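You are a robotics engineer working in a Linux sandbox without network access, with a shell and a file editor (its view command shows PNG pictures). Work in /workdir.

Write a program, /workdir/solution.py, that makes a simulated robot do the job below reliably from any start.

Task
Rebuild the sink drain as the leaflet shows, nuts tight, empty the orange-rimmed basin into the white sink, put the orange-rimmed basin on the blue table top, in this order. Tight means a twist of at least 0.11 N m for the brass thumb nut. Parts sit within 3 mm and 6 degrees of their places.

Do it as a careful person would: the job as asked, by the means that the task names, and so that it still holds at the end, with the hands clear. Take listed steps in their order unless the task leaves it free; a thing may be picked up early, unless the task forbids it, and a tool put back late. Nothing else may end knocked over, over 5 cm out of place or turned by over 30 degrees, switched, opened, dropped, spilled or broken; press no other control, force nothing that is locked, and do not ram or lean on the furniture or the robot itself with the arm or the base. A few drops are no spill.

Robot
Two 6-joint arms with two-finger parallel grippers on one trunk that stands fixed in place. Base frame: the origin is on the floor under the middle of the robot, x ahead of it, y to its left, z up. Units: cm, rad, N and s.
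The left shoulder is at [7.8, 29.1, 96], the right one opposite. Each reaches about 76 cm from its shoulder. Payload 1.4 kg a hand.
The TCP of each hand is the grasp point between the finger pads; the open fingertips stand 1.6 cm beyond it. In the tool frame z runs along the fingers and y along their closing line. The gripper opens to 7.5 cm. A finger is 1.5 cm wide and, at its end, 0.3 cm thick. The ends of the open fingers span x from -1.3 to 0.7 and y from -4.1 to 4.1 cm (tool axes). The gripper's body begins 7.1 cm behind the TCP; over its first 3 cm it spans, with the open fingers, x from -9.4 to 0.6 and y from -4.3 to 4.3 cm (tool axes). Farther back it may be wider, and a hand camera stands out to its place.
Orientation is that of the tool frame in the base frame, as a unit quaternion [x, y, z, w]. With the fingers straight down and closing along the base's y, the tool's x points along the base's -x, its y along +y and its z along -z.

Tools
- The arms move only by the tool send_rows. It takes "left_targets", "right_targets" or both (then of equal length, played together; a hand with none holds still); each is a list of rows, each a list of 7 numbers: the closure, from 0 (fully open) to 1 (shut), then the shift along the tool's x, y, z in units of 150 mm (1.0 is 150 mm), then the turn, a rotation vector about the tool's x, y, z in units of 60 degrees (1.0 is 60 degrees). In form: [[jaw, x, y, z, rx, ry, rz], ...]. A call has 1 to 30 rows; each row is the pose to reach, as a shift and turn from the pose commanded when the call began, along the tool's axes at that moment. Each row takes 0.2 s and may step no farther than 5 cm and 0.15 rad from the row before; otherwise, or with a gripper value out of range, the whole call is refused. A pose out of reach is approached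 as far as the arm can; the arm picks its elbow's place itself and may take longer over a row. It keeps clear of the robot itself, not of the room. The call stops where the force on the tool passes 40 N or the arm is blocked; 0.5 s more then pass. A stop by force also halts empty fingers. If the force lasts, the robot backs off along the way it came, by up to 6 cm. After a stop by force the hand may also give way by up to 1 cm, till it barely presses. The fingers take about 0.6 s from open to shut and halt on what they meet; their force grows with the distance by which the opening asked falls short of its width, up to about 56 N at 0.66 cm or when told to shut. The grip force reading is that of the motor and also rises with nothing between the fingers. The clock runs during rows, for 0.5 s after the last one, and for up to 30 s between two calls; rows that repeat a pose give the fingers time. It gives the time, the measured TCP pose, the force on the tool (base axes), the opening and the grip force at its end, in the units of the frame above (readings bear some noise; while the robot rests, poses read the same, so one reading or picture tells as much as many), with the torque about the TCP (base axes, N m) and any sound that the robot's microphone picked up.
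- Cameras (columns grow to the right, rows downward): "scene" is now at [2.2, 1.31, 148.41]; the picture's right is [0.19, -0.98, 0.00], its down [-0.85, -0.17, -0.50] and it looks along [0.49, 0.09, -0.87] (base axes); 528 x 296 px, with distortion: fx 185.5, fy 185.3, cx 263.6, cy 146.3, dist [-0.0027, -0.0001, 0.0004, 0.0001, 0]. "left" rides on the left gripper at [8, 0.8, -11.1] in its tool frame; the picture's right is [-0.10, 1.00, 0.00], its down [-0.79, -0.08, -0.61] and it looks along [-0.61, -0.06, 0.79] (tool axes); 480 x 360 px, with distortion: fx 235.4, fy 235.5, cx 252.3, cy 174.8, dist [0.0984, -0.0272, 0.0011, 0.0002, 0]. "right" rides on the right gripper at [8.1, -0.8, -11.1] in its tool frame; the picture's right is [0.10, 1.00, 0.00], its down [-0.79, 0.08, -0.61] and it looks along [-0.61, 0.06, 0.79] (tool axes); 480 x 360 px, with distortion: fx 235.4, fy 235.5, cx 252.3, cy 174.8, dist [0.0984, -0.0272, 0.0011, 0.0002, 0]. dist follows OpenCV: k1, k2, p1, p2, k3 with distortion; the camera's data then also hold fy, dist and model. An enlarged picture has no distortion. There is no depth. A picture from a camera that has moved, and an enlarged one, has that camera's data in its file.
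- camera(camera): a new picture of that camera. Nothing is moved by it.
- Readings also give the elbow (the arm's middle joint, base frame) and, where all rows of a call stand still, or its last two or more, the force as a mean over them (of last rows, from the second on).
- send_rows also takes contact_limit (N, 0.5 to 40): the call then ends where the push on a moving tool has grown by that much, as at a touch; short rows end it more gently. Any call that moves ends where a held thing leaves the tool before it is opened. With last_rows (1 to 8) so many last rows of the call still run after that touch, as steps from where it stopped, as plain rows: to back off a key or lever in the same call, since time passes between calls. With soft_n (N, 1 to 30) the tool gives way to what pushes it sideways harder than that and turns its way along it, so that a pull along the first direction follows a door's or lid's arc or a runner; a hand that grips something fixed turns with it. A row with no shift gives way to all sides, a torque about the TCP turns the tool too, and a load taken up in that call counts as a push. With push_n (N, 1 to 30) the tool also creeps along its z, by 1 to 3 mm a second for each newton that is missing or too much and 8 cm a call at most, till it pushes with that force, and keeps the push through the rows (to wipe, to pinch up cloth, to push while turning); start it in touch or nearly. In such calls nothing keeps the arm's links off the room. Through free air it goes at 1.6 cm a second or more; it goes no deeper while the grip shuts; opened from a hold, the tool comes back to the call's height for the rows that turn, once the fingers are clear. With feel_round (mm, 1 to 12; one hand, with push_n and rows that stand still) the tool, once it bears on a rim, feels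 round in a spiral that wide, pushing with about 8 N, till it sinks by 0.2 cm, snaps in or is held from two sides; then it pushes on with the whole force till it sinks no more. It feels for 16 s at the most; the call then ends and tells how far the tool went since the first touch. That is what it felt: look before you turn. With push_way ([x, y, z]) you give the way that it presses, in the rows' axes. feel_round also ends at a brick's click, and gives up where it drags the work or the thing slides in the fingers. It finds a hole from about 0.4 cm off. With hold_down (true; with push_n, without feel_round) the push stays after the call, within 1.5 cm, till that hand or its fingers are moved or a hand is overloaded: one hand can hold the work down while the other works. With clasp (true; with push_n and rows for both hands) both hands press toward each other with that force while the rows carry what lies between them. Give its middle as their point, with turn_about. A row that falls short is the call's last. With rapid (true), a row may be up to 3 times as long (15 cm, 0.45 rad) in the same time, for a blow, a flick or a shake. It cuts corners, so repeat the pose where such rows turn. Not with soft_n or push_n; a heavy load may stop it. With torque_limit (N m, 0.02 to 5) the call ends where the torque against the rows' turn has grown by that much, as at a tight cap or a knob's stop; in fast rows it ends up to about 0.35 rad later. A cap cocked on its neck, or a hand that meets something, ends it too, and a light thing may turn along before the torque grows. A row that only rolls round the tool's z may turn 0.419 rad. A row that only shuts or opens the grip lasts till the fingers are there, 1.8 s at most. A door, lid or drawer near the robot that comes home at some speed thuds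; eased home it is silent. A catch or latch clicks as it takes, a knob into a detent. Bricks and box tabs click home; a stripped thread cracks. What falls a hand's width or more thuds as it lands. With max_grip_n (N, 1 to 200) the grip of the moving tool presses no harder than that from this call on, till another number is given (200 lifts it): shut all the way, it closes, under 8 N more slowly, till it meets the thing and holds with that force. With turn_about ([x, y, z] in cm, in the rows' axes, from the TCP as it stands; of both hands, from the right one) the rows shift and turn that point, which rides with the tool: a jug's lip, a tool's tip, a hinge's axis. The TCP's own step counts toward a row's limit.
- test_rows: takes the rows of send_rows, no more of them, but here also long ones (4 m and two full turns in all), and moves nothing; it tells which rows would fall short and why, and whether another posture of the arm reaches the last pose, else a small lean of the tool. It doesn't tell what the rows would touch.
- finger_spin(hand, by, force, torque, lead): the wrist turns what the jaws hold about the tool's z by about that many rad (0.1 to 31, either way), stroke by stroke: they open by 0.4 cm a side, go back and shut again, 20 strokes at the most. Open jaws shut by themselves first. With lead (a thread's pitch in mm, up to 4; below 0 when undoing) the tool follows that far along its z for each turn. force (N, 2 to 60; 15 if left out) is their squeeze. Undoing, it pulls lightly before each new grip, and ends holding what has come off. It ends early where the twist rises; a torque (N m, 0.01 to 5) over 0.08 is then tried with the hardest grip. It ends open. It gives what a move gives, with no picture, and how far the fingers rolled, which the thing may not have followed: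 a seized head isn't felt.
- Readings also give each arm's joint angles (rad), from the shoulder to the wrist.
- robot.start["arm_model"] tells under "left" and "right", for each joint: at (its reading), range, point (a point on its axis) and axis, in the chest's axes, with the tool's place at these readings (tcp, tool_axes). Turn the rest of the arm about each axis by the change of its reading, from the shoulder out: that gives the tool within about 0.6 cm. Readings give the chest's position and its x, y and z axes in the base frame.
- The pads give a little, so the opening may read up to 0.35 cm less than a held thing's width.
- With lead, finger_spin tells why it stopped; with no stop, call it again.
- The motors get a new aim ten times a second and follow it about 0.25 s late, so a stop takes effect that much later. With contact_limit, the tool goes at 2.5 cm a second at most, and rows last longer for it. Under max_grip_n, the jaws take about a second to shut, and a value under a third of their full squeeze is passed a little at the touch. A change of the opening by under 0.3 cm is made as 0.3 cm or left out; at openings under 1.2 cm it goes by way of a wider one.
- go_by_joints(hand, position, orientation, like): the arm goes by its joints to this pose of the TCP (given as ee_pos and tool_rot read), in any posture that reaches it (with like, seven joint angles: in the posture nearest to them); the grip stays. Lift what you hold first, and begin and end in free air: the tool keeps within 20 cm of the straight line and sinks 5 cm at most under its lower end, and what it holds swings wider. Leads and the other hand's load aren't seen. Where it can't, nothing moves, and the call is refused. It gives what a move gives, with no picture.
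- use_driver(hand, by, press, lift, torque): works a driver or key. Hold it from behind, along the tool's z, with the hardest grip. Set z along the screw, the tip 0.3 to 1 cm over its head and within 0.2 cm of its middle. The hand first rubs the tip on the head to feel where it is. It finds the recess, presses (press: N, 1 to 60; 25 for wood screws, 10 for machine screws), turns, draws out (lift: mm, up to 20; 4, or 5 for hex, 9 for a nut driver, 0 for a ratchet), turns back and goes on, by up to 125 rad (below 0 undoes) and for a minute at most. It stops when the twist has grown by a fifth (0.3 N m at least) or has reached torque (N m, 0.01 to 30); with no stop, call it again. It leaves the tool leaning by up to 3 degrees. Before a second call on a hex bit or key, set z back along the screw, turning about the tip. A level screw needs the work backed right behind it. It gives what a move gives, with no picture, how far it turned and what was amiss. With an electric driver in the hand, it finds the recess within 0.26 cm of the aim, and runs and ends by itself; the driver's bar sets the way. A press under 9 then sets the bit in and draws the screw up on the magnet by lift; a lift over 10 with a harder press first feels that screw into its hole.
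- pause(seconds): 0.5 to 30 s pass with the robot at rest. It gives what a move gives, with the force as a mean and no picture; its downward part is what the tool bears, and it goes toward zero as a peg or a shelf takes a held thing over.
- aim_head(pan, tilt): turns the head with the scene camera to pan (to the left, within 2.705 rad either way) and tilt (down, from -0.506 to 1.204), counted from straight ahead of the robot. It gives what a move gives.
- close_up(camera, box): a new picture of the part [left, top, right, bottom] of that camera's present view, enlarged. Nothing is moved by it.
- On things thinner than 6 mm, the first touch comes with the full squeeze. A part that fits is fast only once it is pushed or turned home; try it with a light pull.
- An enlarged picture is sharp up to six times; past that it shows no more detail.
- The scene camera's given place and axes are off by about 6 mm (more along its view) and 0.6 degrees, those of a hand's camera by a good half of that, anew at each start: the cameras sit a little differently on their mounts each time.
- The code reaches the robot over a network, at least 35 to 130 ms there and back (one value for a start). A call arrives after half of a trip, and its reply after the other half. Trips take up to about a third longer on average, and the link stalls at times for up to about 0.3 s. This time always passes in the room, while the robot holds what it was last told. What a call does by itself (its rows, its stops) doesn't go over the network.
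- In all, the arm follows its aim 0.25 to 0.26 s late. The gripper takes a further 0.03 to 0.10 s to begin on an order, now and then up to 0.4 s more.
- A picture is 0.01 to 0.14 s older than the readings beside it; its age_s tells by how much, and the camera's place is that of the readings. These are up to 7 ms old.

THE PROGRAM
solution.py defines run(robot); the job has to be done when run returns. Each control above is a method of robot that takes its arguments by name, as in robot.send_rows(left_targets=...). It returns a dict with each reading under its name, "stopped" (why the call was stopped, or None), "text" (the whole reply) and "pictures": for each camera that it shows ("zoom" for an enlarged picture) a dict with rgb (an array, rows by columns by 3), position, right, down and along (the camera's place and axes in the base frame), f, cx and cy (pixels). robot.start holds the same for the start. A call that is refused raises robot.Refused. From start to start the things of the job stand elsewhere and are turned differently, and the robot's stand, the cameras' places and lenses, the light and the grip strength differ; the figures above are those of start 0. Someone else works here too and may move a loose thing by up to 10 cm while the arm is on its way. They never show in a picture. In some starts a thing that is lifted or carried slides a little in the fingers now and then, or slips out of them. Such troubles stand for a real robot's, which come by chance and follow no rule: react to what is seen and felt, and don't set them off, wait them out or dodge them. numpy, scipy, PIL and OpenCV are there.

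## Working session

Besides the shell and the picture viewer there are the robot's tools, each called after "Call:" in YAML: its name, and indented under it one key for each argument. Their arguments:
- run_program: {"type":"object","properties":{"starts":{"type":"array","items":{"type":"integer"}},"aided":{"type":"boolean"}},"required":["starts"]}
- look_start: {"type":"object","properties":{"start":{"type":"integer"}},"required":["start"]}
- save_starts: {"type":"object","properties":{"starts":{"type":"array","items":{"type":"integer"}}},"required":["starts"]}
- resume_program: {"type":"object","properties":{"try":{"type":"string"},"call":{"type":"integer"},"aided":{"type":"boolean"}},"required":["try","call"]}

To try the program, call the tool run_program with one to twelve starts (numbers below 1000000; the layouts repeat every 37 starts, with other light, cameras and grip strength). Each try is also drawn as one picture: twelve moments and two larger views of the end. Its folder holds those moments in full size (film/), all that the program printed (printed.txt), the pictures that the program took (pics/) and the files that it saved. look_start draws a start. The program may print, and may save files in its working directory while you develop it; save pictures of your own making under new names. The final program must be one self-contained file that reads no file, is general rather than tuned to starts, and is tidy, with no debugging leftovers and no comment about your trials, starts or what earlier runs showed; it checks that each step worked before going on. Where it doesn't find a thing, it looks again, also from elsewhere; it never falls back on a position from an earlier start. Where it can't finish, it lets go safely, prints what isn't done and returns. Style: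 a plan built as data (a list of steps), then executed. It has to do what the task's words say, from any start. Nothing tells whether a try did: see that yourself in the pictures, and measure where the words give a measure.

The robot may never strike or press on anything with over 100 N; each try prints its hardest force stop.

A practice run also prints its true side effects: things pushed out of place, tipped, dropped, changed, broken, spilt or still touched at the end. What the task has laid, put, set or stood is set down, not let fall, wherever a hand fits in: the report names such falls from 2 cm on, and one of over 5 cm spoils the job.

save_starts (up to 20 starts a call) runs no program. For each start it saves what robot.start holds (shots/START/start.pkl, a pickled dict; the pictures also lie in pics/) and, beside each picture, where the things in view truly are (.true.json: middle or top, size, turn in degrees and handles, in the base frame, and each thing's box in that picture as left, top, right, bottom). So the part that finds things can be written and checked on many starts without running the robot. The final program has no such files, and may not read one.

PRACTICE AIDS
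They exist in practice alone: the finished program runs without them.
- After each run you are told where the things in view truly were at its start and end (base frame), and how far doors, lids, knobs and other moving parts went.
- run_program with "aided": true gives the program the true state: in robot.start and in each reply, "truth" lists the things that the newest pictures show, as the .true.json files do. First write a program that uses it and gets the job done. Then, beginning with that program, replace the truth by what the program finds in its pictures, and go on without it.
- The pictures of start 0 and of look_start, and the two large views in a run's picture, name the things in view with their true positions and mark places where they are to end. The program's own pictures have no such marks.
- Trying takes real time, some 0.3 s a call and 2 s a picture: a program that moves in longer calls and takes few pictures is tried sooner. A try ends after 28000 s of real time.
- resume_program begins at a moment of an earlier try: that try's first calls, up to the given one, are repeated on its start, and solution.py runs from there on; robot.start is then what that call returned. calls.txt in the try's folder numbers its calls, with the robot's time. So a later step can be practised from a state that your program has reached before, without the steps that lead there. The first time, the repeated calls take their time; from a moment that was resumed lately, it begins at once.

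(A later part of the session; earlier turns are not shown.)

```bash
cd /workdir/dev; cat src/d_site.py
```

```text
# ------------------------------------------------------------------ the robot at the sink

class Site:
    """The robot, and what it has learnt about where things are."""

    def __init__(self, robot):
        self.link = Link(robot)
        self.hands = {name: Hand(self.link, name) for name in SIDE}
        self.drain = self.white = self.leaflet = None
        self.loose = []                 # (kind, foot) of the parts that stand about
        self.fitted = []                # kinds of the parts that are in the drain
        self.basin = None               # its pose where it was gripped

    def other(self, hand):
        return self.hands["right" if hand.name == "left" else "left"]

    # ---- keeping clear

    def in_sink(self, points):
        """How far points lie inside the sink's walls."""
        return (SINK_INNER - np.abs(np.asarray(points)[..., :2] - self.drain[:2])).min(-1)

    def before_leaflet(self, points):
        foot = np.full(len(points), self.drain[0] + SINK_OUTER[0] + 1.0)
        if self.leaflet is not None:
            line = np.polyval(self.leaflet, points[:, 1])
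            foot = np.where(points[:, 1] > self.drain[1] + SINK_OUTER[1], line, np.maximum(line, foot))
        return foot + 0.3 * (points[:, 2] - TABLE_Z) - points[:, 0]

    def off_furniture(self, points):
        """How far points keep from the sink's walls and rim, and from the leaflet."""
        inside = self.in_sink(points)
        walls = np.max([inside, SINK_INNER[0] - SINK_OUTER[0] - inside, points[:, 2] - RIM_Z], 0)
        return float(np.minimum(walls, self.before_leaflet(points)).min())

    def off_ground(self, points):
        return float((points[:, 2] - np.where(self.in_sink(points) > 0, FLOOR_Z, TABLE_Z)).min())

    def off_parts(self, points, but=None):
        """How far points keep from the loose parts, but for the one at a given place."""
        return min((float(np.maximum(level_distance(points, foot) - PARTS[kind].radius,
                                     points[:, 2] - foot[2] - PARTS[kind].height).min())
                    for kind, foot in self.loose if but is None or level_distance(foot, but) > 1.0), default=9.0)

    def clearance(self, pose, gap, but=None):
        """How far the hand keeps from all that is known, the ground under its fingers aside."""
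        body = pose(BODY_POINTS)
        points = np.vstack([pose(finger_points(gap)), body])
        return min(self.off_furniture(points), self.off_ground(body), self.off_parts(points, but))

    def bore_clearance(self, pose, gap):
        """How far the fingers keep from the drain's steps, and from its studs."""
        points = pose(finger_points(gap)) - self.drain
        steps = min(np.maximum(radius - level_distance(points, 0.0), points[:, 2] - z).min() for radius, z in BORE)
        studs = pose.inverse()(self.drain + STUDS + STUD_TOP * UP)
        return float(steps), min(float((studs @ s[:, :3].T + s[:, 3]).max(1).min()) for s in hand_solids(gap)) - 0.25

    def roof(self, points, margin):
        """The heights that points must keep on their way."""
        heights = np.where(self.in_sink(points) > 2.0, FLOOR_Z + 1.5, RIM_Z) + margin
        for kind, foot in self.loose:
            near = level_distance(points, foot) < PARTS[kind].radius + 2.5
            heights[near] = np.maximum(heights[near], foot[2] + PARTS[kind].height + 1.5)
        heights[points[:, 1] < self.drain[1] - SINK_INNER[1] - 1] = TABLE_Z + BASIN_HEIGHT + 3.0
        at_chest = (np.abs(points[:, :2]) < CHEST[:2] + 2.0).all(1)
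        heights[at_chest] = np.maximum(heights[at_chest], CHEST[2] + 2.0)
        return heights

    # ---- getting about

    def raised(self, hand, pose, height):
        """The pose with the fingers' ends at a height at least, drawn in if the arm is too short for that."""
        pose = pose.shifted(UP * max(0.0, height - pose(TIP)[2]))
        inward = -rot_z(hand.bearing(pose.p))[:, 0]
        ways = [(d, 0.0) for d in np.arange(0, 8, 0.25)] + [(d, a) for a in (0.1, 0.2, 0.3, 0.45) for d in (0, 3, 6)]
        choices = (pose.turned(turn(np.cross(UP, inward) * lean), pose(TIP)).shifted(d * inward) for d, lean in ways)
        return next((choice for choice in choices if joint_room(hand.joints_for(choice)) > 0), pose)

    def upright_way(self, hand, pose, heights):
        count = int(abs(heights[1] - heights[0]) / 2) + 2
        return [self.raised(hand, pose, z) for z in np.linspace(*heights, count)[1:]]

    def rise(self, hand, height, speed=8.0):
        if height > hand.goal(TIP)[2] + 0.05:
            hand.follow(self.upright_way(hand, hand.goal, (hand.goal(TIP)[2], height)), speed)

    def way_over(self, hand, pose):
        """Poses that lead to a pose over all that stands in between, no higher than they need."""
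        shape, margin = HAND_POINTS, 5.0
        if hand.load is not None:
            part = PARTS[hand.load]
            shape, margin = np.vstack([shape, hand.held(drum(0.0, part.radius, part.height))]), 1.5
        poses = [hand.goal] + hand.way_to(pose)
        if len(poses) < 6 and level_distance(pose(TIP), hand.goal(TIP)) < 3:
            return poses[1:]
        needs = [p(TIP)[2] + (self.roof(p(shape), margin) - p(shape)[:, 2]).max() for p in poses]
        heights = [max(needs[max(0, k - 1):k + 2] + [p(TIP)[2]]) for k, p in enumerate(poses)]
        return (self.upright_way(hand, poses[0], (poses[0](TIP)[2], heights[0]))
                + [self.raised(hand, p, z) for p, z in zip(poses[1:], heights[1:])]
                + self.upright_way(hand, pose, (heights[-1], pose(TIP)[2])))

    def travel(self, hand, pose, speed=14.0, alone=True):
        if alone:
            self.park(self.other(hand))
        hand.lag = np.zeros(3)
        for _ in range(3):
            arrived = hand.follow(self.way_over(hand, pose), speed)
            if hand.load is not None and not hand.holds():
                raise Trouble("the %s slipped out of the fingers" % hand.load)
            if arrived:
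                return
            speed = 9.0
        raise Trouble("the %s arm did not get where it should" % hand.name)

    def park(self, hand):
        """Swing an arm aside, out of the head's view and the other arm's way."""
        heading = 1.15 * hand.side
        pose = Pose(arm_root(hand.side) + 24 * rot_z(heading)[:, 0] + 2 * UP, hand_axes(heading, 0.0))
        if norm(hand.goal.p - pose.p) < 3:
            return
        if self.drain is None:
            hand.follow(hand.way_to(pose), 20.0)
        else:
            self.travel(hand, pose, 20.0, alone=False)

    def view_pose(self, hand, point, heading, elevation, distance, above=0.25):
        """The hand's pose from which its camera sees a point, an angle above the picture's middle."""
        sight = rot_z(heading) @ [np.cos(elevation), 0, -np.sin(elevation)]
        R = hand_axes(heading, np.pi / 2 - elevation + above - np.arccos(hand.mount.axis[2]))
        return Pose(point - distance * sight - R @ hand.mount.p, R)

    def go_to_see(self, hand, point, turned, elevation, distance):
        """Point the hand's camera at a point, as nearly in the given way as the arm can.  True if it can."""
        choices = (self.view_pose(hand, point, hand.bearing(point) + turned * share, elevation - lower, distance + farther)
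                   for share in (1, 0.75, 0.5, 0.25, 0) for lower in (0, 0.1, 0.2, -0.2, -0.4) for farther in (0, 3, 6))
        pose = next((p for p in choices if hand.room(p) > 0.1 and self.clearance(p, FULL_GAP) > 2.0), None)
        if pose is not None:
            self.travel(hand, pose)
            hand.move(pose, rest=2)
        return pose is not None

    # ---- looking about

    def head_view(self, xs, ys, zs):
        """A picture of the head's camera, enlarged round a box, with both arms out of the way."""
        for hand in self.hands.values():
            self.park(hand)
        whole = View(self.link.picture("scene"))
        box = whole.box_round([[x, y, z] for x in xs for y in ys for z in zs])
        return View(self.link.picture("scene", box), self.white)

    def parts_in(self, view):
        """The loose parts that a picture shows on the table and on the sink's floor, as (kind, foot)."""
        found = []
        table = grid(self.drain[:2] - (TABLE_FRONT + 1, SINK_OUTER[1] + 6), self.drain[:2] + (30, TABLE_SIDE), TABLE_Z, 0.25)
        floor = grid(self.drain[:2] - SINK_INNER - 4, self.drain[:2] + SINK_INNER + 4, FLOOR_Z, 0.25)
        through = floor + (view.camera.p - floor) * (RIM_Z - FLOOR_Z) / (view.camera.p[2] - FLOOR_Z)
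        zones = [(table, (self.in_sink(table) < 0.3) & (self.before_leaflet(table.reshape(-1, 3)) > 0).reshape(table.shape[:2])),
                 (floor, (self.in_sink(floor) > 0) & (self.in_sink(through) > 0) & (level_distance(floor, self.drain) > 6.0))]
        for kind in ("grate", "sieve", "funnel", "cup", "ring", "ball", "nut"):
            scores = [patch_scores(view, kind, places) * allowed for places, allowed in zones]
            for _ in range((2 if kind == "nut" else 1) - self.fitted.count(kind)):
                for other, foot in found:
                    for (places, _), score in zip(zones, scores):
                        score[level_distance(places, foot) < PARTS[other].radius + 0.9] = 0
                foot, score = max((best_patch(places, score) for (places, _), score in zip(zones, scores)),
                                  key=lambda patch: patch[1])
                if score > 0.5:
                    found.append((kind, foot))
        return found

    def survey(self):
        """See where the loose parts are now."""
        view = self.head_view(self.drain[0] + np.array([-25, 27]), self.drain[1] + np.array([-18, 65]), [TABLE_Z])
        if self.leaflet is None:
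            self.leaflet = find_leaflet(view, self.drain)
        self.loose = self.parts_in(view)

    def search(self, kind):
        """Look for a part with the left hand's camera, where the head's may not see it."""
        hand = self.hands["left"]
        for x, y, z in ((-16, 26, TABLE_Z), (-14, 48, TABLE_Z), (8, 44, TABLE_Z), (8, 24, TABLE_Z), (-8, 0, FLOOR_Z)):
            if self.go_to_see(hand, np.r_[self.drain[:2] + (x, y), z], 0.6 * np.sign(x), 1.15, 30.0):
                seen = [(other, foot) for other, foot in self.parts_in(hand.look()) if other == kind]
                if seen:
                    self.loose += seen
                    return


def find_drain(site):
    for pan, tilt in ((0.15, 1.0), (-0.2, 0.9), (0.5, 0.9)):
        site.link.call("aim_head", pan=pan, tilt=tilt)
        view = site.head_view((22, 68), (-28, 24), [FLOOR_Z])
        found = find_flange(view, (45.0, -2.0), 22.0)
        if found is not None:
            view.balance(found[1])
            flange = fit(view, "drain", Pose(found[0]), (0.6, 0.6, 0.02), 0.01)
            if flange.good():
                site.drain, site.white = np.r_[flange.pose.p[:2], FLOOR_Z], found[1]
                return site.survey()
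    raise Trouble("the drain was not found")


def calibrate(site, name):
    """Look at the drain from several sides, and at the own fingers, to learn an arm's errors."""
    hand = site.hands[name]
    for way in ((0.0, 0.85, 28), (0.9, 0.95, 24), (-0.9, 0.95, 24), (0.0, 0.7, 19), (0.4, 0.7, 22), (-0.4, 0.8, 30)):
        if not site.go_to_see(hand, site.drain, *way):
            continue
        rough = not hand.sightings
        view = hand.look(site.drain + circle(13.0 if rough else 7.5))
        spot = find_flange(view, site.drain, 7.0 if rough else 4.0)
        if spot is None:
            continue
        if hand.white is None:
            hand.white = spot[1]
            view.balance(hand.white)
        flange = fit(view, "drain", fit(view, "drain", Pose(spot[0]), 0.9, 0.05).pose, 0.9, 0.05)
        if not flange.good(0.7, 0.5):
            continue
        if hand.tip_in_camera is None:
            hand.find_tips()
        hand.note(view, flange, find_studs(view, flange.pose))
        hand.calibrate(site.drain)
        if len(hand.sightings) >= 4 and hand.tip_in_camera is not None:
            return
    if len(hand.sightings) < 2 or hand.tip_in_camera is None:
        raise Trouble("the %s arm could not be calibrated" % name)
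```

```bash
cd /workdir/dev; cat src/e_parts.py
```

```text
# ------------------------------------------------------------------ choosing grips

LEANS = np.arange(-0.1, 0.71, 0.05)
TURNS = np.arange(-1.6, 1.61, 0.2)      # of the hand's heading, from the line of the arm
NEVER = 1000.0


def strain(site, hand, kind, pose, foot):
    """How awkward it is to have the hand at this pose on a part; NEVER if it cannot be there."""
    room = hand.room(pose)
    if room > 0.02:
        room = min(room, hand.room(pose.shifted(UP * (PARTS[kind].height + 2.5))))
    if room <= 0.02:
        return NEVER
    clear = site.clearance(pose, max(PARTS[kind].free_gap, PARTS[kind].grip_gap), but=foot)
    if clear < -0.1:
        return NEVER
    sight = foot + np.linspace(0.15, 0.8, 8)[:, None] * (pose(hand.mount.p) - foot)
    turned = wrap(heading_of(pose) - hand.bearing(foot))
    return float(1.5 * ramp(room, 0.25, 0.02) ** 2 + 2.0 * ramp(clear, 2.0, -0.1) ** 2 + 0.15 * turned ** 2
                 + 0.6 * ramp(site.off_parts(sight, but=foot), 1.5, -0.5))


def holding(held, foot, heading):
    """The hand's pose that has a held part upright at a place."""
    R = swing(FINGERS_DOWN @ held.axis, UP) @ FINGERS_DOWN
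    R = rot_z(heading - heading_of(Pose(R=R))) @ R
    return Pose(foot - R @ held.p, R)


def headings_at(hand, kind, held, foot, keyed):
    """The headings that a part may be set down with; the grate's holes must meet the studs."""
    if not (keyed and kind == "grate"):
        return hand.bearing(foot) + TURNS
    turned = wrap(np.pi / 2 - (holding(held, foot, 0.0) @ held).yaw - hand.bearing(foot), np.pi)
    return hand.bearing(foot) + np.array([turned, turned - np.copysign(np.pi, turned)])


def way_in(site, hand, kind, held, target):
    """The best way to put a part in as it is held: its strain, the heading, and the height to let go at."""
    part, best = PARTS[kind], (NEVER, 0.0, 0.0)
    gap = part.grip_gap - 0.45 if part.hollow else 2.4
    level = holding(held, target, hand.bearing(target))
    drop = next((d for d in np.arange(0.1, part.drop + 0.01, 0.1)
                 if site.bore_clearance(level.shifted(UP * (part.seat + d)), gap)[0] > -0.05), None)
    if drop is None:
        return best
    drop = max(drop, 3.0) if kind == "ball" else drop
    for heading in headings_at(hand, kind, held, target, True):
        pose = holding(held, target + UP * (part.seat + drop), heading)
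        cost = strain(site, hand, kind, pose, target) + 0.3 * drop
        if cost < best[0] and hand.room(pose.shifted(UP * (3.5 - part.seat - drop))) > 0.02:
            cost += 0.0 if kind == "nut" else 1.5 * ramp(site.bore_clearance(pose, gap)[1], 0.6, -0.2)
            best = min(best, (cost, heading, part.seat + drop))
    return best


def ball_holds(held):
    """A ball is the same at any lean of the fingers."""
    centre = held(BALL_RADIUS * UP)
    return [Pose(centre, hand_axes(0.0, lean).T) @ Pose(-BALL_RADIUS * UP) for lean in LEANS[2:]]


def best_grip(site, hand, kind, place, target=None):
    """The best grip on a part, with which it can be put in if a target is given: its strain, heading and lean."""
    best = (NEVER, 0.0, 0.0)
    for lean in sorted(LEANS, key=lambda lean: abs(lean - 0.35)):
        awkward, onward = 4.0 * (lean - 0.35) ** 2, None
        for heading in hand.bearing(place.p) + TURNS:
            pose = place.with_yaw(0.0) @ grip_pose(kind, heading, lean)
            cost = awkward + strain(site, hand, kind, pose, place.p)
            if cost < best[0] and target is not None and kind != "ball":
                if onward is None or kind == "grate":
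                    onward = way_in(site, hand, kind, pose.inverse() @ place, target)[0]
                cost += onward
            best = min(best, (cost, heading, lean))
    return best


def best_hand(site, kind, place, target=None):
    """The hand that grips a part best, and that grip; None if neither can."""
    grips = [(best_grip(site, hand, kind, place, target), hand) for hand in site.hands.values()]
    grip, hand = min(grips, key=lambda choice: choice[0][0])
    return (hand, grip) if grip[0] < NEVER else None


# ------------------------------------------------------------------ taking a part

def sight_part(hand, kind, place, spread):
    """The pose of a part that stands near a place, from the hand's camera; None if it is not there."""
    part = PARTS[kind]
    view = hand.look(drum(place.p, part.radius + 0.5 + 3 * spread, part.height))
    guess = place
    if spread > 0.5:
        places = grid(place.p[:2] - 10, place.p[:2] + 10, place.p[2], 0.2)
        foot, score = best_patch(places, patch_scores(view, kind, places) * (level_distance(places, place.p) < 3.5))
        guess = Pose(foot, place.R) if score > 0.4 else place
    found = fit(view, kind, guess, min(spread, 0.5), 0.03)
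    if not found.good():
        return None
    if kind != "grate":
        return found.pose
    holes = find_holes(view, found.pose)
    return None if holes is None else found.pose.with_yaw(holes)


def sight_held(hand, view):
    """Bring up to date how the part sits in the hand."""
    for spread, tilt in ((0.2, 0.04), (0.6, 0.15)):
        found = fit(view, hand.load, view.tool @ hand.held, spread, tilt if hand.load != "ball" else 1e-3)
        if found.good():
            pose = found.pose
            holes = find_holes(view, pose, pose.yaw) if hand.load == "grate" else None
            hand.held = view.tool.inverse() @ (pose if holes is None else pose.with_yaw(holes))
            return
    raise Trouble("the %s is not seen in the fingers" % hand.load)


def across(hand, point):
    """The direction in which the arm's first joint moves a point."""
    return rot_z(hand.bearing(point))[:, 1]


def come_over(site, kind, index, target):
    """Choose a hand and a grip, and bring that hand over a loose part.  Gives them and the part's pose."""
    part, place = PARTS[kind], Pose(site.loose[index][1])
    for _ in range(3):
        choice = best_hand(site, kind, place, target) or best_hand(site, kind, place)
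        if choice is None:
            raise Trouble("no hand can grip the %s" % kind)
        hand, (_, heading, lean) = choice
        hand.ask_gap(part.free_gap)
        pose = place.with_yaw(0.0) @ grip_pose(kind, heading, lean)
        site.travel(hand, site.raised(hand, pose.shifted(across(hand, place.p)), place.p[2] + part.height + 3.2))
        seen = sight_part(hand, kind, place, 1.0)
        if seen is None:
            raise Trouble("the %s is not where it was seen" % kind)
        site.loose[index] = (kind, seen.p)
        pose = seen.with_yaw(0.0) @ grip_pose(kind, heading, lean)
        cost = strain(site, hand, kind, pose, seen.p)
        if kind == "grate" and abs(wrap(seen.yaw - place.yaw, np.pi)) > 0.1 or cost >= NEVER:
            place = Pose(seen.p, rot_z(seen.yaw))
            continue
        return hand, heading, lean, seen
    raise Trouble("no grip on the %s was found" % kind)


def take(site, kind, index, target):
    """Grip a loose part and lift it.  Gives the hand that has it."""
    part = PARTS[kind]
    hand, heading, lean, place = come_over(site, kind, index, target)

    def grip():
        level = Pose(place.p) if place.tilt < 0.08 else place.with_yaw(0.0)
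        return level @ grip_pose(kind, heading, lean)

    top = part.height - part.ends
    for height, slant in ((2.2, 0.6), (1.4, 0.35), (0.8, 0.15), (0.3, 0.0)):
        hand.creep(grip().shifted(UP * (top + height) + slant * across(hand, place.p)))
        if height == 0.8:
            place = sight_part(hand, kind, place, 0.3)
            if place is None:
                raise Trouble("the %s is not where it was seen" % kind)
    for height in np.linspace(top + 0.3, 0.0, int(top / 0.8) + 2)[1:]:
        miss = hand.creep(grip().shifted(UP * height), gain=(0.5, 0.5, 0.3))
    if miss[2] < -0.4:
        raise Trouble("the fingers did not get down to the %s" % kind)
    hand.load, hand.held = kind, hand.pose().inverse() @ place
    hand.held.p[1] = -0.5 * part.height * hand.held.axis[1]
    hand.set_gap(part.grip_gap, max_grip_n=200)
    if not hand.holds():
        raise Trouble("the fingers missed the %s" % kind)
    del site.loose[index]
    hand.move(hand.goal.shifted(UP * 1.5), 4.0, rest=1)
    if not hand.holds():
        raise Trouble("the %s slipped out of the fingers" % kind)
    sight_held(hand, hand.look(drum(place.p + 1.5 * UP, part.radius + 1.2, part.height)))
    return hand


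def let_go(site, hand, height):
    """Free the part and draw the fingers up to a height."""
    kind, hand.load = hand.load, None
    if kind == "ball":
        hand.set_gap(2.45)
    if kind is not None:
        hand.set_gap(1.2 if kind == "ball" and hand.goal(TIP)[2] < FLOOR_Z else PARTS[kind].free_gap)
    site.rise(hand, height)


def set_aside(site, hand, target=None):
    """Stand the held part on the sink's floor, where it can be gripped anew for putting it in."""
    kind, part = hand.load, PARTS[hand.load]
    choices = []
    for angle in np.radians([180, 150, 210, 120, 240, 90, 270, 65]):
        foot = site.drain + (FLANGE_RADIUS + 1.6 + part.radius) * rot_z(angle)[:, 0]
        body = drum(foot, part.radius, part.height)
        if min(site.off_furniture(body), site.off_parts(body) - 1.5) > 1.0:
            cost, heading = min((strain(site, hand, kind, holding(hand.held, foot, h), foot), h)
                                for h in headings_at(hand, kind, hand.held, foot, False))
            if cost < NEVER:
                yaw = (holding(hand.held, foot, heading) @ hand.held).yaw
                onward = best_hand(site, kind, Pose(foot, rot_z(yaw)), target) if target is not None else None
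                choices.append((cost + (20.0 if onward is None else onward[1][0]), heading, foot))
    if not choices:
        raise Trouble("there is no place to set the %s down" % kind)
    _, heading, foot = min(choices, key=lambda choice: choice[0])
    site.travel(hand, holding(hand.held, foot + 2.2 * UP + 0.6 * across(hand, foot), heading))
    sight_held(hand, hand.look(drum(foot + 2.2 * UP, part.radius + 1.8, part.height)))
    for height, slant, gain in ((1.4, 0.3, 0.5), (0.7, 0.1, 0.5), (0.25, 0.0, 0.3), (-0.15, 0.0, 0.0)):
        hand.creep(holding(hand.held, foot + height * UP + slant * across(hand, foot), heading), hand.held.p, gain)
    let_go(site, hand, FLOOR_Z + part.height + 3.0)
    site.loose.append((kind, foot))


# ------------------------------------------------------------------ putting a part in

def sight_drain(site, hand, view, drain):
    """Where the drain is for this picture, the arm's small errors being different in each posture."""
    solids = [] if hand.load is None else [
        drum_solid(view.tool @ hand.held, PARTS[hand.load].radius + 0.1, PARTS[hand.load].height * (hand.load != "grate") + 0.4)]
    found = fit(view, "flange", Pose(drain), 0.3, 0.01, lambda points: ~hidden_by(solids, view.camera.p, points))
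    return found.pose.p if found.good(0.5, 0.3) and norm(found.pose.p - site.drain) < 1.2 else drain


def feel_in(hand, pose_at, height):
    """Circle with a light push, wider and wider, till the part sinks below the height it is caught at."""
    for radius in (0.25, 0.4, 0.55, 0.7):
        hand.follow([pose_at(height - 0.45).shifted(radius * out) for out in circle(1.0, n=10)[list(range(10)) + [0]]], 3.0)
        if not hand.holds():
            break
        if hand.pose()(hand.held.p)[2] < pose_at(height)(hand.held.p)[2] - 0.3:
            return True
    return False


def lower_in(site, hand, offset, heading, last):
    """Bring the held part over its place and down to a height.  Gives the drain's place as last seen."""
    kind, part, drain = hand.load, PARTS[hand.load], site.drain

    def pose_at(height, slant=0.0):
        turned = min(headings_at(hand, kind, hand.held, drain, True), key=lambda h: abs(h - heading))
        foot = drain + offset + height * UP + slant * across(hand, drain)
        return holding(hand.held, foot, turned if kind == "grate" else heading)

    start = max(part.entry, STUD_TOP - 0.6)
    site.travel(hand, pose_at(start + 3.0, 1.0))
    for height, slant in ((2.3, 0.75), (1.7, 0.55), (1.2, 0.35), (0.8, 0.18), (0.45, 0.0)):
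        hand.creep(pose_at(start + height, slant), hand.held.p)
        if height in (1.7, 0.8):
            view = hand.look(np.vstack([drum(drain, 6.0, 0.0), drum(drain + offset + UP * (start + height), part.radius, part.height)]))
            sight_held(hand, view)
            drain = sight_drain(site, hand, view, drain)
    height, felt = start + 0.45, 0
    while height > last + 0.01:
        height = max(last, height - (0.5 if height > part.entry + 0.1 else 1.0))
        miss = hand.creep(pose_at(height), hand.held.p, (0.5, 0.5, 0.0))
        if not hand.holds():
            raise Trouble("the %s slipped out of the fingers" % kind)
        if miss[2] < -0.45:
            felt, caught = felt + 1, height - miss[2]
            if caught < last + 0.6 and kind != "nut":
                break
            if felt > 2 or not feel_in(hand, pose_at, caught):
                site.rise(hand, hand.goal(TIP)[2] + start + 2.0 - height)
                raise Trouble("the %s does not go in" % kind)
            height = caught - 0.3
    return drain


def in_sight(drain, eye, points):
    """Which points the drain's steps do not hide."""
    seen = np.ones(len(points), bool)
    for radius, z in BORE:
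        share = (drain[2] + z - points[:, 2:]) / (eye[2] - points[:, 2:])
        seen &= (share[:, 0] <= 0) | (level_distance(points + share * (eye - points), drain) < radius - 0.05)
    return seen


def is_seated(site, hand, kind, offset):
    """Whether the hand's camera shows a part at its place in the drain."""
    part = PARTS[kind]
    view = hand.look(drum(site.drain, 6.0, 1.5))
    drain = sight_drain(site, hand, view, site.drain)
    seat = drain + offset + part.seat * UP
    if kind == "ball":
        points = seat + np.vstack([circle(r, z, 12) for r, z in ((0.3, 2.1), (0.6, 1.9), (0.6, 1.2))])
        seen = in_sight(drain, view.camera.p, points)
        return seen.any() and looks_like(kind, view.colours(view.pixels(points[seen]))).mean() > 0.4
    found = fit(view, kind, Pose(seat), 0.2, 0.04, lambda points: in_sight(drain, view.camera.p, points))
    return (found.good(0.5, 0.15) and found.pose.tilt < 0.09 and level_distance(found.pose.p, seat) < 0.5
            and abs(found.pose.p[2] - seat[2]) < 0.4)


def fetch(site, kind, target):
    """Find a part and take it.  Gives the hand that has it."""
    site.survey()
    if not any(other == kind for other, _ in site.loose):
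        site.search(kind)
    choices = [(level_distance(foot, site.drain), k) for k, (other, foot) in enumerate(site.loose) if other == kind]
    if not choices:
        raise Trouble("the %s was not found" % kind)
    return take(site, kind, min(choices)[1], target)


def put_in(site, kind, stud=None):
    """Fetch a part and seat it in the drain, a nut on one of the studs."""
    offset = np.zeros(3) if stud is None else STUDS[stud]
    target, hand, failures = site.drain + offset, None, []
    while len(failures) < 7:
        try:
            if hand is None or not hand.holds():
                hand, tries = fetch(site, kind, target), 0
            holds = ball_holds(hand.held) if kind == "ball" else [hand.held]
            (cost, heading, last), held = min(((way_in(site, hand, kind, h, target), h) for h in holds), key=lambda w: w[0])
            tries += 1
            if cost >= NEVER or tries > 2:
                set_aside(site, hand, target)
                raise Trouble("the %s needs another grip" % kind)
            hand.held = held
            lower_in(site, hand, offset, heading, last)
            let_go(site, hand, FLOOR_Z + (11.0 if kind == "ball" else 6.0))
            if not is_seated(site, hand, kind, offset):
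                raise Trouble("the %s is not seated" % kind)
            site.fitted.append(kind)
            return
        except Trouble as trouble:
            failures.append(trouble)
            for one in site.hands.values():
                if not one.holds():
                    let_go(site, one, one.goal(TIP)[2] + 2.0 * (one.goal(TIP)[2] < 82))
    raise failures[-1]


# ------------------------------------------------------------------ tightening a nut

PITCH = 0.08
NUT_GRIP = 26.0         # N; the fingers then slip on the nut long before its thread can strip
NUT_TORQUE = 0.16       # N m


def on_nut(foot, heading, lean):
    return grip_pose("nut", heading, lean).shifted(foot)


def best_stroke(site, foot):
    """The hand, lean and headings of the widest clockwise stroke about a stud."""
    best = (0.0,)
    for hand in site.hands.values():
        for lean in (0.3, 0.22, 0.38, 0.14, 0.46):
            run = []
            for heading in hand.bearing(foot) + np.arange(1.4, -1.41, -0.1):
                pose = on_nut(foot, heading, lean)
                free = hand.room(pose) > 0.08 and site.clearance(pose, 3.2) > 1.2
                run = run + [heading] if free else []
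                merit = 0.1 * len(run) - 2 * abs(lean - 0.3) + 0.3 * (hand.name == "left")
                if len(run) > 5 and merit > best[0]:
                    best = (merit, hand, lean, run)
    if len(best) == 1:
        raise Trouble("no hand can turn the nut")
    return best[1:]


def tighten(site, stud):
    """Run a nut down its stud, stroke by stroke, till it twice resists the given torque."""
    part, drain = PARTS["nut"], site.drain
    hand, lean, headings = best_stroke(site, drain + STUDS[stud] - 0.3 * UP)
    middle, turned, stops = len(headings) // 2, 0.0, 0

    def pose_at(heading, height=0.0, slant=0.0):
        sunk = min(0.5, PITCH * turned / (2 * np.pi))
        return on_nut(drain + STUDS[stud] + UP * (part.seat - sunk + height) + slant * across(hand, drain), heading, lean)

    hand.ask_gap(part.free_gap)
    site.travel(hand, pose_at(headings[middle], 3.4, 0.8))
    for height, slant in ((2.5, 0.5), (1.8, 0.25), (1.2, 0.1), (0.6, 0.0), (0.0, 0.0)):
        hand.creep(pose_at(headings[middle], height, slant))
        if height == 1.8:
            drain = sight_drain(site, hand, hand.look(drum(drain, 6.0, 1.5)), drain)
    while stops < 2:
        if turned > 2 * np.pi * 12:
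            raise Trouble("the nut does not get tight")
        hand.ask_gap(part.free_gap)
        back = [h for h in headings if h > heading_of(hand.goal)][::-1]
        hand.follow([hand.goal] + [pose_at(h) for h in back or headings[:1]], 12.0)
        hand.creep(pose_at(headings[0]))
        hand.ask_gap(0.0)
        whole = hand.follow([pose_at(h) for h in headings], 12.0, max_grip_n=NUT_GRIP, torque_limit=NUT_TORQUE)
        if not 1.3 < hand.gap < 2.0:
            raise Trouble("the nut is not between the fingers")
        turned += headings[0] - heading_of(hand.pose())
        stops = 0 if whole else stops + 1
    hand.set_gap(part.free_gap, max_grip_n=200)
    site.rise(hand, FLOOR_Z + 6.0)
```

```bash
cd /workdir/dev; cat src/f_basin.py src/g_plan.py; cat dbg.py off.py build.sh res.py
```

```text
# ------------------------------------------------------------------ the basin

BASIN_SHAPE = np.vstack([circle(BASIN_RADIUS, 10.2, 24), circle(14.5, BASIN_HEIGHT, 24), circle(12.2, 5.0, 24), circle(10.7, 0, 24)])
LIP = np.array([14.0, 0.0, 11.5])
CARRY_Z = 78.0
FULL_TILT = 1.7
RIM_DEPTH = 4.0

# which way round the fingers are, the grip's angle from the lip, and the lip's direction when the tilt begins and ends
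POURS = [(sign, grip, first + shift, last + shift)
         for sign, grip, first, last in ((1, -120, -82, -82), (1, -105, -75, -75), (1, 90, 60, 112), (1, 105, 75, 112),
                                         (-1, -90, -45, -45), (-1, 120, 160, 160), (-1, 105, 150, 150))
         for shift in (-30, -15, 0, 15, 30)]


def rim_grip(sign, depth=RIM_DEPTH):
    """The tool's pose astride the rim on the basin's x axis, slanting in under its skirt."""
    along = np.array([-np.sin(0.65), 0.0, -np.cos(0.65)])
    closing = sign * np.array([np.cos(0.65), 0.0, -np.sin(0.65)])
    R = np.c_[np.cross(closing, along), closing, along] @ rot_y(-0.36)
    return Pose(np.array([14.2, 0.0, 10.85]) + depth * along, R) @ Pose(-TIP)


def basin_margin(site, hand, basin, held):
    """Above 0 where the arm can hold the basin at a pose, and both keep clear of everything."""
    tool = basin @ held.inverse()
    q = hand.joints_for(tool)
    if joint_room(q) < 0:
        return -1.0
    joints = chain(hand.side, q)[0]
    arm = np.vstack([np.linspace(joints[k], joints[k + 1], 6) for k in (1, 2, 3)])
    shape, body = basin(BASIN_SHAPE), tool(BODY_POINTS)

    def off_tap(points):
        off = points - site.drain - TAP
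        return np.linalg.norm(np.c_[np.minimum(off[:, 0], 0), off[:, 1], off[:, 2] - np.clip(off[:, 2], 0, 5)], axis=1).min()

    clear = min(off_tap(shape) - 1.5, off_tap(body) - 1.5, off_tap(arm) - 5.0, site.before_leaflet(shape).min(),
                (np.abs(shape) - CHEST).max(1).min(), shape[:, 0].min() - 12.0, body_clearance(hand.side, tool),
                body[:, 2].min() - RIM_Z - 1.5, arm[:, 2].min() - RIM_Z - 6.0,
                np.linalg.norm(shape[:, None] - arm, axis=-1).min() - 5.0)
    return min(joint_room(q), clear / 15)


def tilted(site, pour, lip, tilt):
    """The basin's pose, its x axis through the grip, with its lip over a point of the sink."""
    grip, first, last = np.radians(pour[1:])
    R = rot_z(first + (last - first) * tilt / FULL_TILT) @ rot_y(tilt)
    basin = Pose(site.drain + np.r_[lip, 0.0] - R @ LIP, R @ rot_z(grip))
    return basin.shifted(UP * (CARRY_Z - basin(BASIN_SHAPE)[:, 2].min()))


def between(first, last):
    """Even steps from one pose of the basin to another."""
    count = int(max(norm(last.p - first.p) / 5.0, norm(turn_of(last.R @ first.R.T)) / 0.25)) + 1
    return [first.towards(last, (k + 1) / count) for k in range(count)]


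def least_margin(site, hand, poses, held, floor=0.0):
    least = 1.0
    for pose in poses:
        least = min(least, basin_margin(site, hand, pose, held))
        if least <= floor:
            break
    return least


def plan_pour(site, hand, foot, tabs):
    """Where to grip the basin and how to tilt it, with the widest margins: direction of the grip, pour and lip."""
    pours = []
    for pour in POURS:
        held, best = rim_grip(pour[0]).inverse(), (0.0, None)
        for lip in [(x, y) for x in (-8, -4, 0, 5) for y in (-5, 0, 5)]:
            poses = (tilted(site, pour, lip, tilt) for tilt in (FULL_TILT, 0.0, 1.2, 0.8, 0.4))
            margin = least_margin(site, hand, poses, held, best[0])
            best = (margin, lip) if margin > best[0] else best
        pours.append((best[0], pour, best[1]))
    best = (0.0, None)
    for margin, pour, lip in sorted(pours, key=lambda choice: -choice[0]):
        if margin <= best[0]:
            break
        held, over_sink = rim_grip(pour[0]).inverse(), tilted(site, pour, lip, 0.0)
        for yaw in np.arange(-np.pi, np.pi, 0.15):
            place = Pose(foot, rot_z(yaw))
            if abs(wrap(yaw - tabs, np.pi)) > 0.55 and hand.room(place @ rim_grip(pour[0], -5.0)) > 0.05:
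                lifted = place.shifted(UP * (CARRY_Z - TABLE_Z))
                merit = (min(margin, least_margin(site, hand, [place, lifted] + between(lifted, over_sink), held, best[0]))
                         - 0.01 * abs(wrap(yaw - over_sink.yaw)))
                best = (merit, (yaw, pour, lip)) if merit > best[0] else best
    if best[1] is None:
        raise Trouble("the arm cannot pour from where the basin stands")
    return best[1]


def basin_in(site, view):
    """The foot of the basin that a picture shows on the table, or None."""
    places = grid(site.drain[:2] - (45, 85), site.drain[:2] + (50, 10), TABLE_Z, 0.5)
    foot, score = best_patch(places, patch_scores(view, "basin", places))
    if score < 0.3:
        return None
    found = fit(view, "basin", fit(view, "basin", Pose(foot), 0.8, 0.02).pose, 0.4, 0.02)
    return found.pose.p if found.good() and found.pose.tilt < 0.1 and abs(found.pose.p[2] - TABLE_Z) < 2.0 else None


def find_basin(site):
    for reach in (0, 15):
        view = site.head_view(site.drain[0] + np.array([-25 - reach, 28 + reach]),
                              site.drain[1] + np.array([-68, -15 + reach]), [TABLE_Z, TABLE_Z + BASIN_HEIGHT])
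        foot = basin_in(site, view)
        if foot is not None:
            return np.r_[foot[:2], TABLE_Z]
    raise Trouble("the basin was not found")


def sight_rim(hand, basin, spread, tilt):
    """The basin's pose from the part of its rim that the hand's camera sees; None if it is not there."""
    found = fit(hand.look(), "basin", basin, spread, tilt)
    return found.pose if found.good(0.5, 0.1) else None


def grip_basin(site):
    """Shut the right hand on the basin's rim.  Gives the pour that this grip was chosen for."""
    hand = site.hands["right"]
    foot = find_basin(site)
    hand.ask_gap(5.0)
    site.go_to_see(hand, foot + BASIN_HEIGHT * UP, 0.0, 0.8, 36.0)
    view = hand.look()
    foot = basin_in(site, view)
    if foot is None:
        raise Trouble("the basin is not where it was seen")
    yaw, pour, lip = plan_pour(site, hand, foot, find_tabs(view, foot))
    place = Pose(foot, rot_z(yaw))
    site.travel(hand, place @ rim_grip(pour[0], -5.0))
    hand.creep(place @ rim_grip(pour[0], -3.5))
    seen = sight_rim(hand, place, 0.5, 0.01)
    if seen is None or norm(seen.p - place.p) > 2.5:
        raise Trouble("the basin is not where it was seen")
    place = Pose(seen.p, place.R)
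    for depth in (-2.0, 0.0, 2.0, RIM_DEPTH):
        miss = hand.creep(place @ rim_grip(pour[0], depth))
    site.basin, hand.held = place, hand.pose().inverse() @ place
    hand.set_gap(0.0, rows=3, max_grip_n=200)
    if norm(miss) > 0.8 or not 1.0 < hand.gap < 3.2:
        release_basin(site)
        raise Trouble("the fingers missed the basin's rim")
    hand.load = "basin"
    return pour, lip


def release_basin(site):
    hand = site.hands["right"]
    hand.load = None
    hand.set_gap(5.0, rows=3)
    hand.move(hand.goal.shifted(site.basin.R @ (rim_grip(1, -5.0).p - rim_grip(1).p)), 5.0)


def carry(hand, poses, speed=6.0):
    """Take the basin through poses."""
    for pose in poses:
        done = hand.bear(pose @ hand.held.inverse(), speed) or hand.bear(pose @ hand.held.inverse(), speed)
        if not hand.holds():
            raise Trouble("the basin slipped out of the fingers")
        if not done:
            raise Trouble("the arm was stopped with the basin")


def sight_basin_held(hand):
    """Bring up to date how the basin hangs in the hand."""
    seen = sight_rim(hand, hand.pose() @ hand.held, 0.8, 0.06)
    if seen is not None:
        hand.held = hand.pose().inverse() @ seen


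def empty_basin(site):
    hand = site.hands["right"]
    for attempt in range(4):
        try:
            pour, lip = grip_basin(site)
            break
        except Trouble:
            if attempt == 3:
                raise
    heights = (0.7, 1.4, 2.1, 2.8, 3.4, 4.0, 4.0)
    carry(hand, [site.basin.shifted(UP * height) for height in heights], 3.0)
    sight_basin_held(hand)
    carry(hand, between(site.basin.shifted(UP * 4.0), tilted(site, pour, lip, 0.0)))
    tilts = [0.2, 0.4, 0.55, 0.7] + list(np.arange(0.8, FULL_TILT + 0.01, 0.1))
    for k, tilt in enumerate(tilts):
        carry(hand, [tilted(site, pour, lip, tilt)], 4.0)
        if k % 4 == 2:
            sight_basin_held(hand)
    site.link.call("pause", seconds=3.0)
    reached = (hand.pose() @ hand.held).tilt
    carry(hand, [tilted(site, pour, lip, tilt) for tilt in np.linspace(FULL_TILT, 0.0, 8)[1:]])
    if reached < 1.5:
        raise Trouble("the basin could not be tilted far enough")


def put_basin_down(site):
    """Set the basin down where it stood, and check that it stands there."""
    hand = site.hands["right"]
    sight_basin_held(hand)
    over = site.basin.shifted(UP * 4.0)
    carry(hand, between(hand.goal @ hand.held, over))
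    sight_basin_held(hand)
    carry(hand, [site.basin.shifted(UP * height) for height in (3.0, 2.0, 1.2, 0.6)], 3.0)
    sag = hand.sag
    for share in (0.66, 0.33, 0.0):
        hand.sag = share * sag
        hand.move(site.basin @ hand.held.inverse(), 3.0, rest=1)
    release_basin(site)
    foot = find_basin(site)
    if abs(foot[1] - site.drain[1]) > TABLE_SIDE - 5 or site.in_sink(foot) > -8:
        raise Trouble("the basin does not stand on the table top")


# ------------------------------------------------------------------ the plan

def clear_hands(site):
    for hand in site.hands.values():
        site.park(hand)


PLAN = [
    ("find the drain", find_drain, ()),
    ("calibrate the right arm", calibrate, ("right",)),
    ("calibrate the left arm", calibrate, ("left",)),
    ("put in the trap cup", put_in, ("cup",)),
    ("put in the float ball", put_in, ("ball",)),
    ("put in the seal ring", put_in, ("ring",)),
    ("put in the dip funnel", put_in, ("funnel",)),
    ("put in the hair sieve", put_in, ("sieve",)),
    ("put on the grate", put_in, ("grate",)),
    ("put on the first nut", put_in, ("nut", 0)),
    ("tighten the first nut", tighten, (0,)),
    ("put on the second nut", put_in, ("nut", 1)),
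    ("tighten the second nut", tighten, (1,)),
    ("empty the basin into the sink", empty_basin, ()),
    ("put the basin on the table top", put_basin_down, ()),
    ("take the hands away", clear_hands, ()),
]


def give_up(site):
    """Set down whatever is held, and take the hands away."""
    for hand in site.hands.values():
        try:
            if hand.holds():
                put_basin_down(site) if hand.load == "basin" else set_aside(site, hand)
            hand.load = None
            site.park(hand)
        except Trouble as trouble:
            print("The %s hand is not clear: %s." % (hand.name, trouble))


def run(robot):
    site = Site(robot)
    for done, (_, step, arguments) in enumerate(PLAN):
        try:
            step(site, *arguments)
        except Trouble as trouble:
            give_up(site)
            print("Stopped, as %s.  Not done: %s." % (trouble, "; ".join(name for name, *_ in PLAN[done:])))
            return

# ================= development wrapper (not part of the final program)
import pickle, time, traceback, copy
np.set_printoptions(precision=2, suppress=True, linewidth=220)
CALLS, FITS, NPIC, CHECK = [], [], [3], {}
_call = Link.call
def call(self, control, **a):
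    r = _call(self, control, **a)
    for p in r.get('pictures', {}).values():
        p['index'] = NPIC[0]; NPIC[0] += 1
    extra = [l for l in r['text'].split('\n') if not l.startswith(('left_', 'right_', 'chest', 'head', 'clock')) and 'joints allow' not in l and not (l.startswith('stops so far') and ';' not in l)] if 'left_ee_pos' in r else []
    CALLS.append((control, a, {k: v for k, v in r.items() if k not in ('pictures',)}))
    if extra: say('  >>', control, '; '.join(extra)[:260])
    return r
Link.call = call
def clock(): return next((c[2]['clock'] for c in CALLS[::-1] if 'clock' in c[2]), 0)
LINES = []
def say(*a, loud=False):
    line = '[%d %.0fs p%d] ' % (len(CALLS), clock(), NPIC[0] - 1) + ' '.join(str(x) if not isinstance(x, float) else '%.2f' % x for x in a)
    LINES.append(line)
    if loud or LOUD: print(line)
LOUD = False
_vinit = View.__init__
def vinit(self, picture, white=None):
    _vinit(self, picture, white); self.index = picture.get('index')
View.__init__ = vinit
_bal = View.balance
def bal(self, white): _bal(self, white); self.white = white
View.balance = bal
def pack(x):
    if isinstance(x, Pose): return ('Pose', x.p, x.R)
    return x
def meta(view): return {k: pack(v) for k, v in view.__dict__.items() if k not in ('raw', 'image')}
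_fit = fit
def fit(view, kind, guess, spread, tilt=0.02, mask=None, rims=None):
    f = _fit(view, kind, guess, spread, tilt, mask)
    FITS.append(dict(view=meta(view), kind=kind, guess=pack(guess), spread=spread, tilt=tilt, rims=rims and [tuple(r.__dict__.values()) for r in rims], pose=pack(f.pose), support=f.support, seen=f.seen, error=f.error, call=len(CALLS)))
    LINES.append('      fit#%d p%s %s at %s d %s tilt %s sup %.2f seen %.2f err %.2f' % (len(FITS) - 1, view.index, kind, f.pose.p, f.pose.p - guess.p, np.degrees(f.pose.axis[:2]).round(1), f.support, f.seen, f.error))
    return f
def truth(link):
    T = {}
    for t in CALLS[-1][2].get('truth', []) if CALLS else link.first.get('truth', []):
        n = t['name'].split()[-1]
        T[n + '2' if n in T else n] = t
    return T
def tr(link, n):
    t = truth(link).get(n)
    return None if t is None else (t['centre'], t['yaw'], t['tilt'])
def dump():
    pickle.dump(dict(calls=CALLS, fits=FITS, check=CHECK, npic=NPIC[0]), open('log.pkl', 'wb'))
    open('lines.txt', 'w').write('\n'.join(LINES) + '\n')
import base64, zlib
def freeze(x, memo):
    if isinstance(x, Link): return ('@link',)
    if type(x).__module__ == Pose.__module__ and not isinstance(x, type):
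        if id(x) in memo: return ('@ref', id(x))
        memo[id(x)] = x
        return ('@obj', id(x), type(x).__name__, {k: freeze(v, memo) for k, v in x.__dict__.items()})
    if isinstance(x, dict): return {k: freeze(v, memo) for k, v in x.items()}
    if isinstance(x, list): return [freeze(v, memo) for v in x]
    if isinstance(x, tuple): return ('@tuple', [freeze(v, memo) for v in x])
    return x
def thaw(x, link, memo):
    if isinstance(x, tuple):
        if x[0] == '@link': return link
        if x[0] == '@ref': return memo[x[1]]
        if x[0] == '@tuple': return tuple(thaw(v, link, memo) for v in x[1])
        o = memo[x[1]] = object.__new__(globals()[x[2]]); o.__dict__.update({k: thaw(v, link, memo) for k, v in x[3].items()}); return o
    if isinstance(x, dict): return {k: thaw(v, link, memo) for k, v in x.items()}
    if isinstance(x, list): return [thaw(v, link, memo) for v in x]
    return x
BASE = [0]
def checkpoint(name, site):
    CHECK[name] = dict(call=BASE[0] + len(CALLS), site=freeze(site, {}), last={k: v for k, v in site.link.last.items() if k not in ('pictures', 'text')},
                       first={'pictures': {c: dict(p, rgb=np.zeros(p['rgb'].shape, np.uint8)) for c, p in site.link.first['pictures'].items()}})
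    say('CHECK', name, 'call', BASE[0] + len(CALLS))
STATE = None
def resumed(robot):
    c = pickle.loads(zlib.decompress(base64.b64decode(STATE))); link = Link(robot); link.first = dict(c['first'], truth=robot.start.get('truth', []))
    link.last = robot.start if 'left_ee_pos' in robot.start else c['last']; BASE[0] = c['call']
    return thaw(c['site'], link, {})
from ana import *
import re,time
T={}
for l in os.popen('cd ..; python3 tab.py').read().split('\n'):
    if l[:1].isdigit(): k=int(l.split()[0])
    elif l.strip(): T[k]=[(a,np.array(eval(b))) for a,b in re.findall(r'(\w+) (\[[^\]]*\])',l)]
class Fake:
    def __init__(s,k): s.start=pickle.load(open('/workdir/shots/%d/start.pkl'%k,'rb'))
def mk(k):
    s=Site(Fake(k)); top=[p for a,p in T[k] if a=='top'][0]; s.drain=np.r_[top[0]-11,top[1],67]
    s.loose=[(a,np.r_[p[:2],74.4 if a=='ball' and p[2]>75.3 else 74]) for a,p in T[k] if a in PARTS]
    return s
#!/bin/bash
# build.sh [extra files]: src/*.py + extras -> solution.py ; src only -> dev/prog.py (importable)
cd /workdir/dev; cat src/*.py > prog.py; cat prog.py "$@" > /workdir/solution.py; python3 -m py_compile /workdir/solution.py
# res.py RUN NAME : append the checkpoint to solution.py and print the resume call
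import sys,pickle,glob,zlib,base64,os
a=sys.argv[1].split('.'); d=glob.glob('/workdir/runs/%03d_start%s'%(int(a[0]),a[1] if len(a)>1 else '*'))[0]; C=pickle.load(open(d+'/log.pkl','rb'))['check']
if len(sys.argv)<3: print({k:c['call'] for k,c in C.items()}); sys.exit()
c=C[sys.argv[2]]
open('/workdir/solution.py','a').write('\nSTATE = %r\nSTATE_NAME = %r\n'%(base64.b64encode(zlib.compress(pickle.dumps(c))).decode(),sys.argv[2])); print('resume',os.path.basename(d),'call',c['call'])
```

```bash
cd /workdir/dev; cat ana.py; cat e6.py; cat e7.py; cat t13.py
```

```text
from prog import *
import pickle,glob,json,sys,os
from mont import mont
np.set_printoptions(precision=2,suppress=True,linewidth=200)
def unpack(x): return Pose(x[1],x[2]) if isinstance(x,tuple) and len(x)==3 and isinstance(x[0],str) else x
def rundir(d):
    a=str(d).split('.'); return glob.glob('/workdir/runs/%03d_start%s'%(int(a[0]),a[1] if len(a)>1 else '*'))[0]
class Run:
    def __init__(s,d=-1):
        s.dir=rundir(d)
        s.__dict__.update(pickle.load(open(s.dir+'/log.pkl','rb'))); s.pics=sorted(glob.glob(s.dir+'/pics/*.png'),key=lambda f:int(os.path.basename(f).split('_')[0]))
        s.off=len(s.pics)-getattr(s,'npic',len(s.pics))
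    def bgr(s,i): return cv2.imread(s.pics[i+s.off])
    def pic(s,i):
        p=json.load(open(s.pics[i+s.off][:-4]+'.json')); p['rgb']=s.bgr(i)[:,:,::-1]; return p
    def view(s,m):
        v=View(s.pic(m['index']),m['white']); v.__dict__.update({k:unpack(x) for k,x in m.items()}); return v
def show(v): return (255*(v.image[:,:,::-1]/max(.6,np.percentile(v.image,99))).clip(0,1)**.8).astype(np.uint8)
def draw(v,kind,pose,im=None,rims=None,col=(0,0,255)):
    im=show(v) if im is None else im
    P=pose(outline(kind,pose,v.camera.p)[0])
    for u in v.pixels(P[v.sees(P)]): cv2.circle(im,tuple(np.int32(u*16).tolist()),10,col,-1,cv2.LINE_AA,4)
    return im
def pics(R,idx,cols=4,scale=0.7):
    ims=[]
    for i in idx:
        F=[f for f in R.fits if f['view']['index']==i]
        if F:
            v=R.view(F[-1]['view']); im=show(v); last={f['kind']:f for f in F}
            for f in last.values(): draw(R.view(f['view']),f['kind'],unpack(f['pose']),im,f['rims'] and [Rim(*r) for r in f['rims']],(0,0,255) if f['support']>.6 else (255,0,255))
        else: im=show(View(R.pic(i)))
        cv2.putText(im,str(i),(3,22),0,0.8,(0,255,0),2); ims.append(im)
    mont(ims,cols,scale=scale,gain=False)
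if __name__=='__main__':
    pics(Run(sys.argv[1]),eval('np.r_[%s]'%sys.argv[2]),int(sys.argv[3]) if len(sys.argv)>3 else 4,float(sys.argv[4]) if len(sys.argv)>4 else 0.7)
from off import *
for k in (0,2,3,5,9,11,14,16,17,19):
    R=Run('26.%d'%k); s=mk(k); d0=s.drain; s.drain=d=R.check['d']['site'][3]['drain']; tru=s.loose
    v=R.view(R.fits[-3]['view']); t=time.time(); s.leaflet=find_leaflet(v,d); P=s.parts_in(v); t=time.time()-t
    print(k,'leaf',s.leaflet is not None and (np.polyval(s.leaflet,d[1]+np.array([20,40]))-d[0]),' '.join('%s %.1f'%(a,min([norm(p-(d-d0)-q) for b,q in tru if a==b] or [-1])) for a,p in P),'%.1fs'%t,end=' ')
    v=R.view(R.fits[-1]['view']); b=basin_in(s,v); print('basin',b is not None and b-(d-d0)-[p for a,p in T[k] if a=='basin'][0]+[0,0,5.8],b is not None and round(np.degrees(find_tabs(v,b))))
for r in ('12.1','12.8','11.1','11.8'):
    R=Run(r); last={f['view']['index']:f for f in R.fits if f['kind']=='drain' and f['view']['joints'] is not None}
    print(r,[ (lambda a:a and round(np.degrees(a),1))(find_studs(R.view(f['view']),unpack(f['pose']))) for f in last.values()])
from off import *
for k in map(int,sys.argv[1:]):
    s=mk(k); out=[]; t=time.time(); n=0
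    for kind in ('cup','ball','ring','funnel','sieve','grate','nut','nut'):
        ii=[i for i,(a,p) in enumerate(s.loose) if a==kind]
        if not ii: continue
        i=ii[0]; p=s.loose[i][1]; tg=s.drain+(STUDS[n] if kind=='nut' else 0); n+=kind=='nut'
        c=best_hand(s,kind,Pose(p),tg); tag=''
        if c is None: c=best_hand(s,kind,Pose(p)); tag='RELAY'
        if c is None: out.append(kind+' NONE'); continue
        h,(cost,hd,lean)=c; held=grip_pose(kind,hd,lean).inverse(); del s.loose[i]
        w=min(way_in(s,h,kind,x,tg) for x in (ball_holds(held) if kind=='ball' else [held]))
        out.append('%s%s %s c%.1f t%.1f l%.2f>(%.1f %.1f)'%(kind,tag,h.name[0],cost,hd-h.bearing(p),lean,min(w[0],99),w[2]-PARTS[kind].seat))
    t1=time.time()-t; st=[best_stroke(s,s.drain+x-.3*UP) for x in STUDS]
    print(k,s.drain[:2],'; '.join(out),'%.0fs'%t1,[(h.name[0],l,len(r)) for h,l,r in st],flush=True)
def keep(v): FITS.append(dict(view=meta(v),kind='ball',pose=pack(Pose()),rims=None,support=0))
def run(robot):
    try:
        s=Site(robot); s.find_drain(); d=s.drain; say('drain',d)
        box=lambda xs,ys,z:[[d[0]+x,d[1]+y,z] for x in xs for y in ys]
        keep(s.head_view(box((-25,24),(-18,65),74)))
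        keep(s.head_view(box((-25,24),(12,65),74)))
        keep(s.head_view(box((-25,24),(-65,-15),74)+box((-25,24),(-65,-15),86)))
        checkpoint('d',s)
    except Exception: print(traceback.format_exc()[-600:])
    finally: dump()
```

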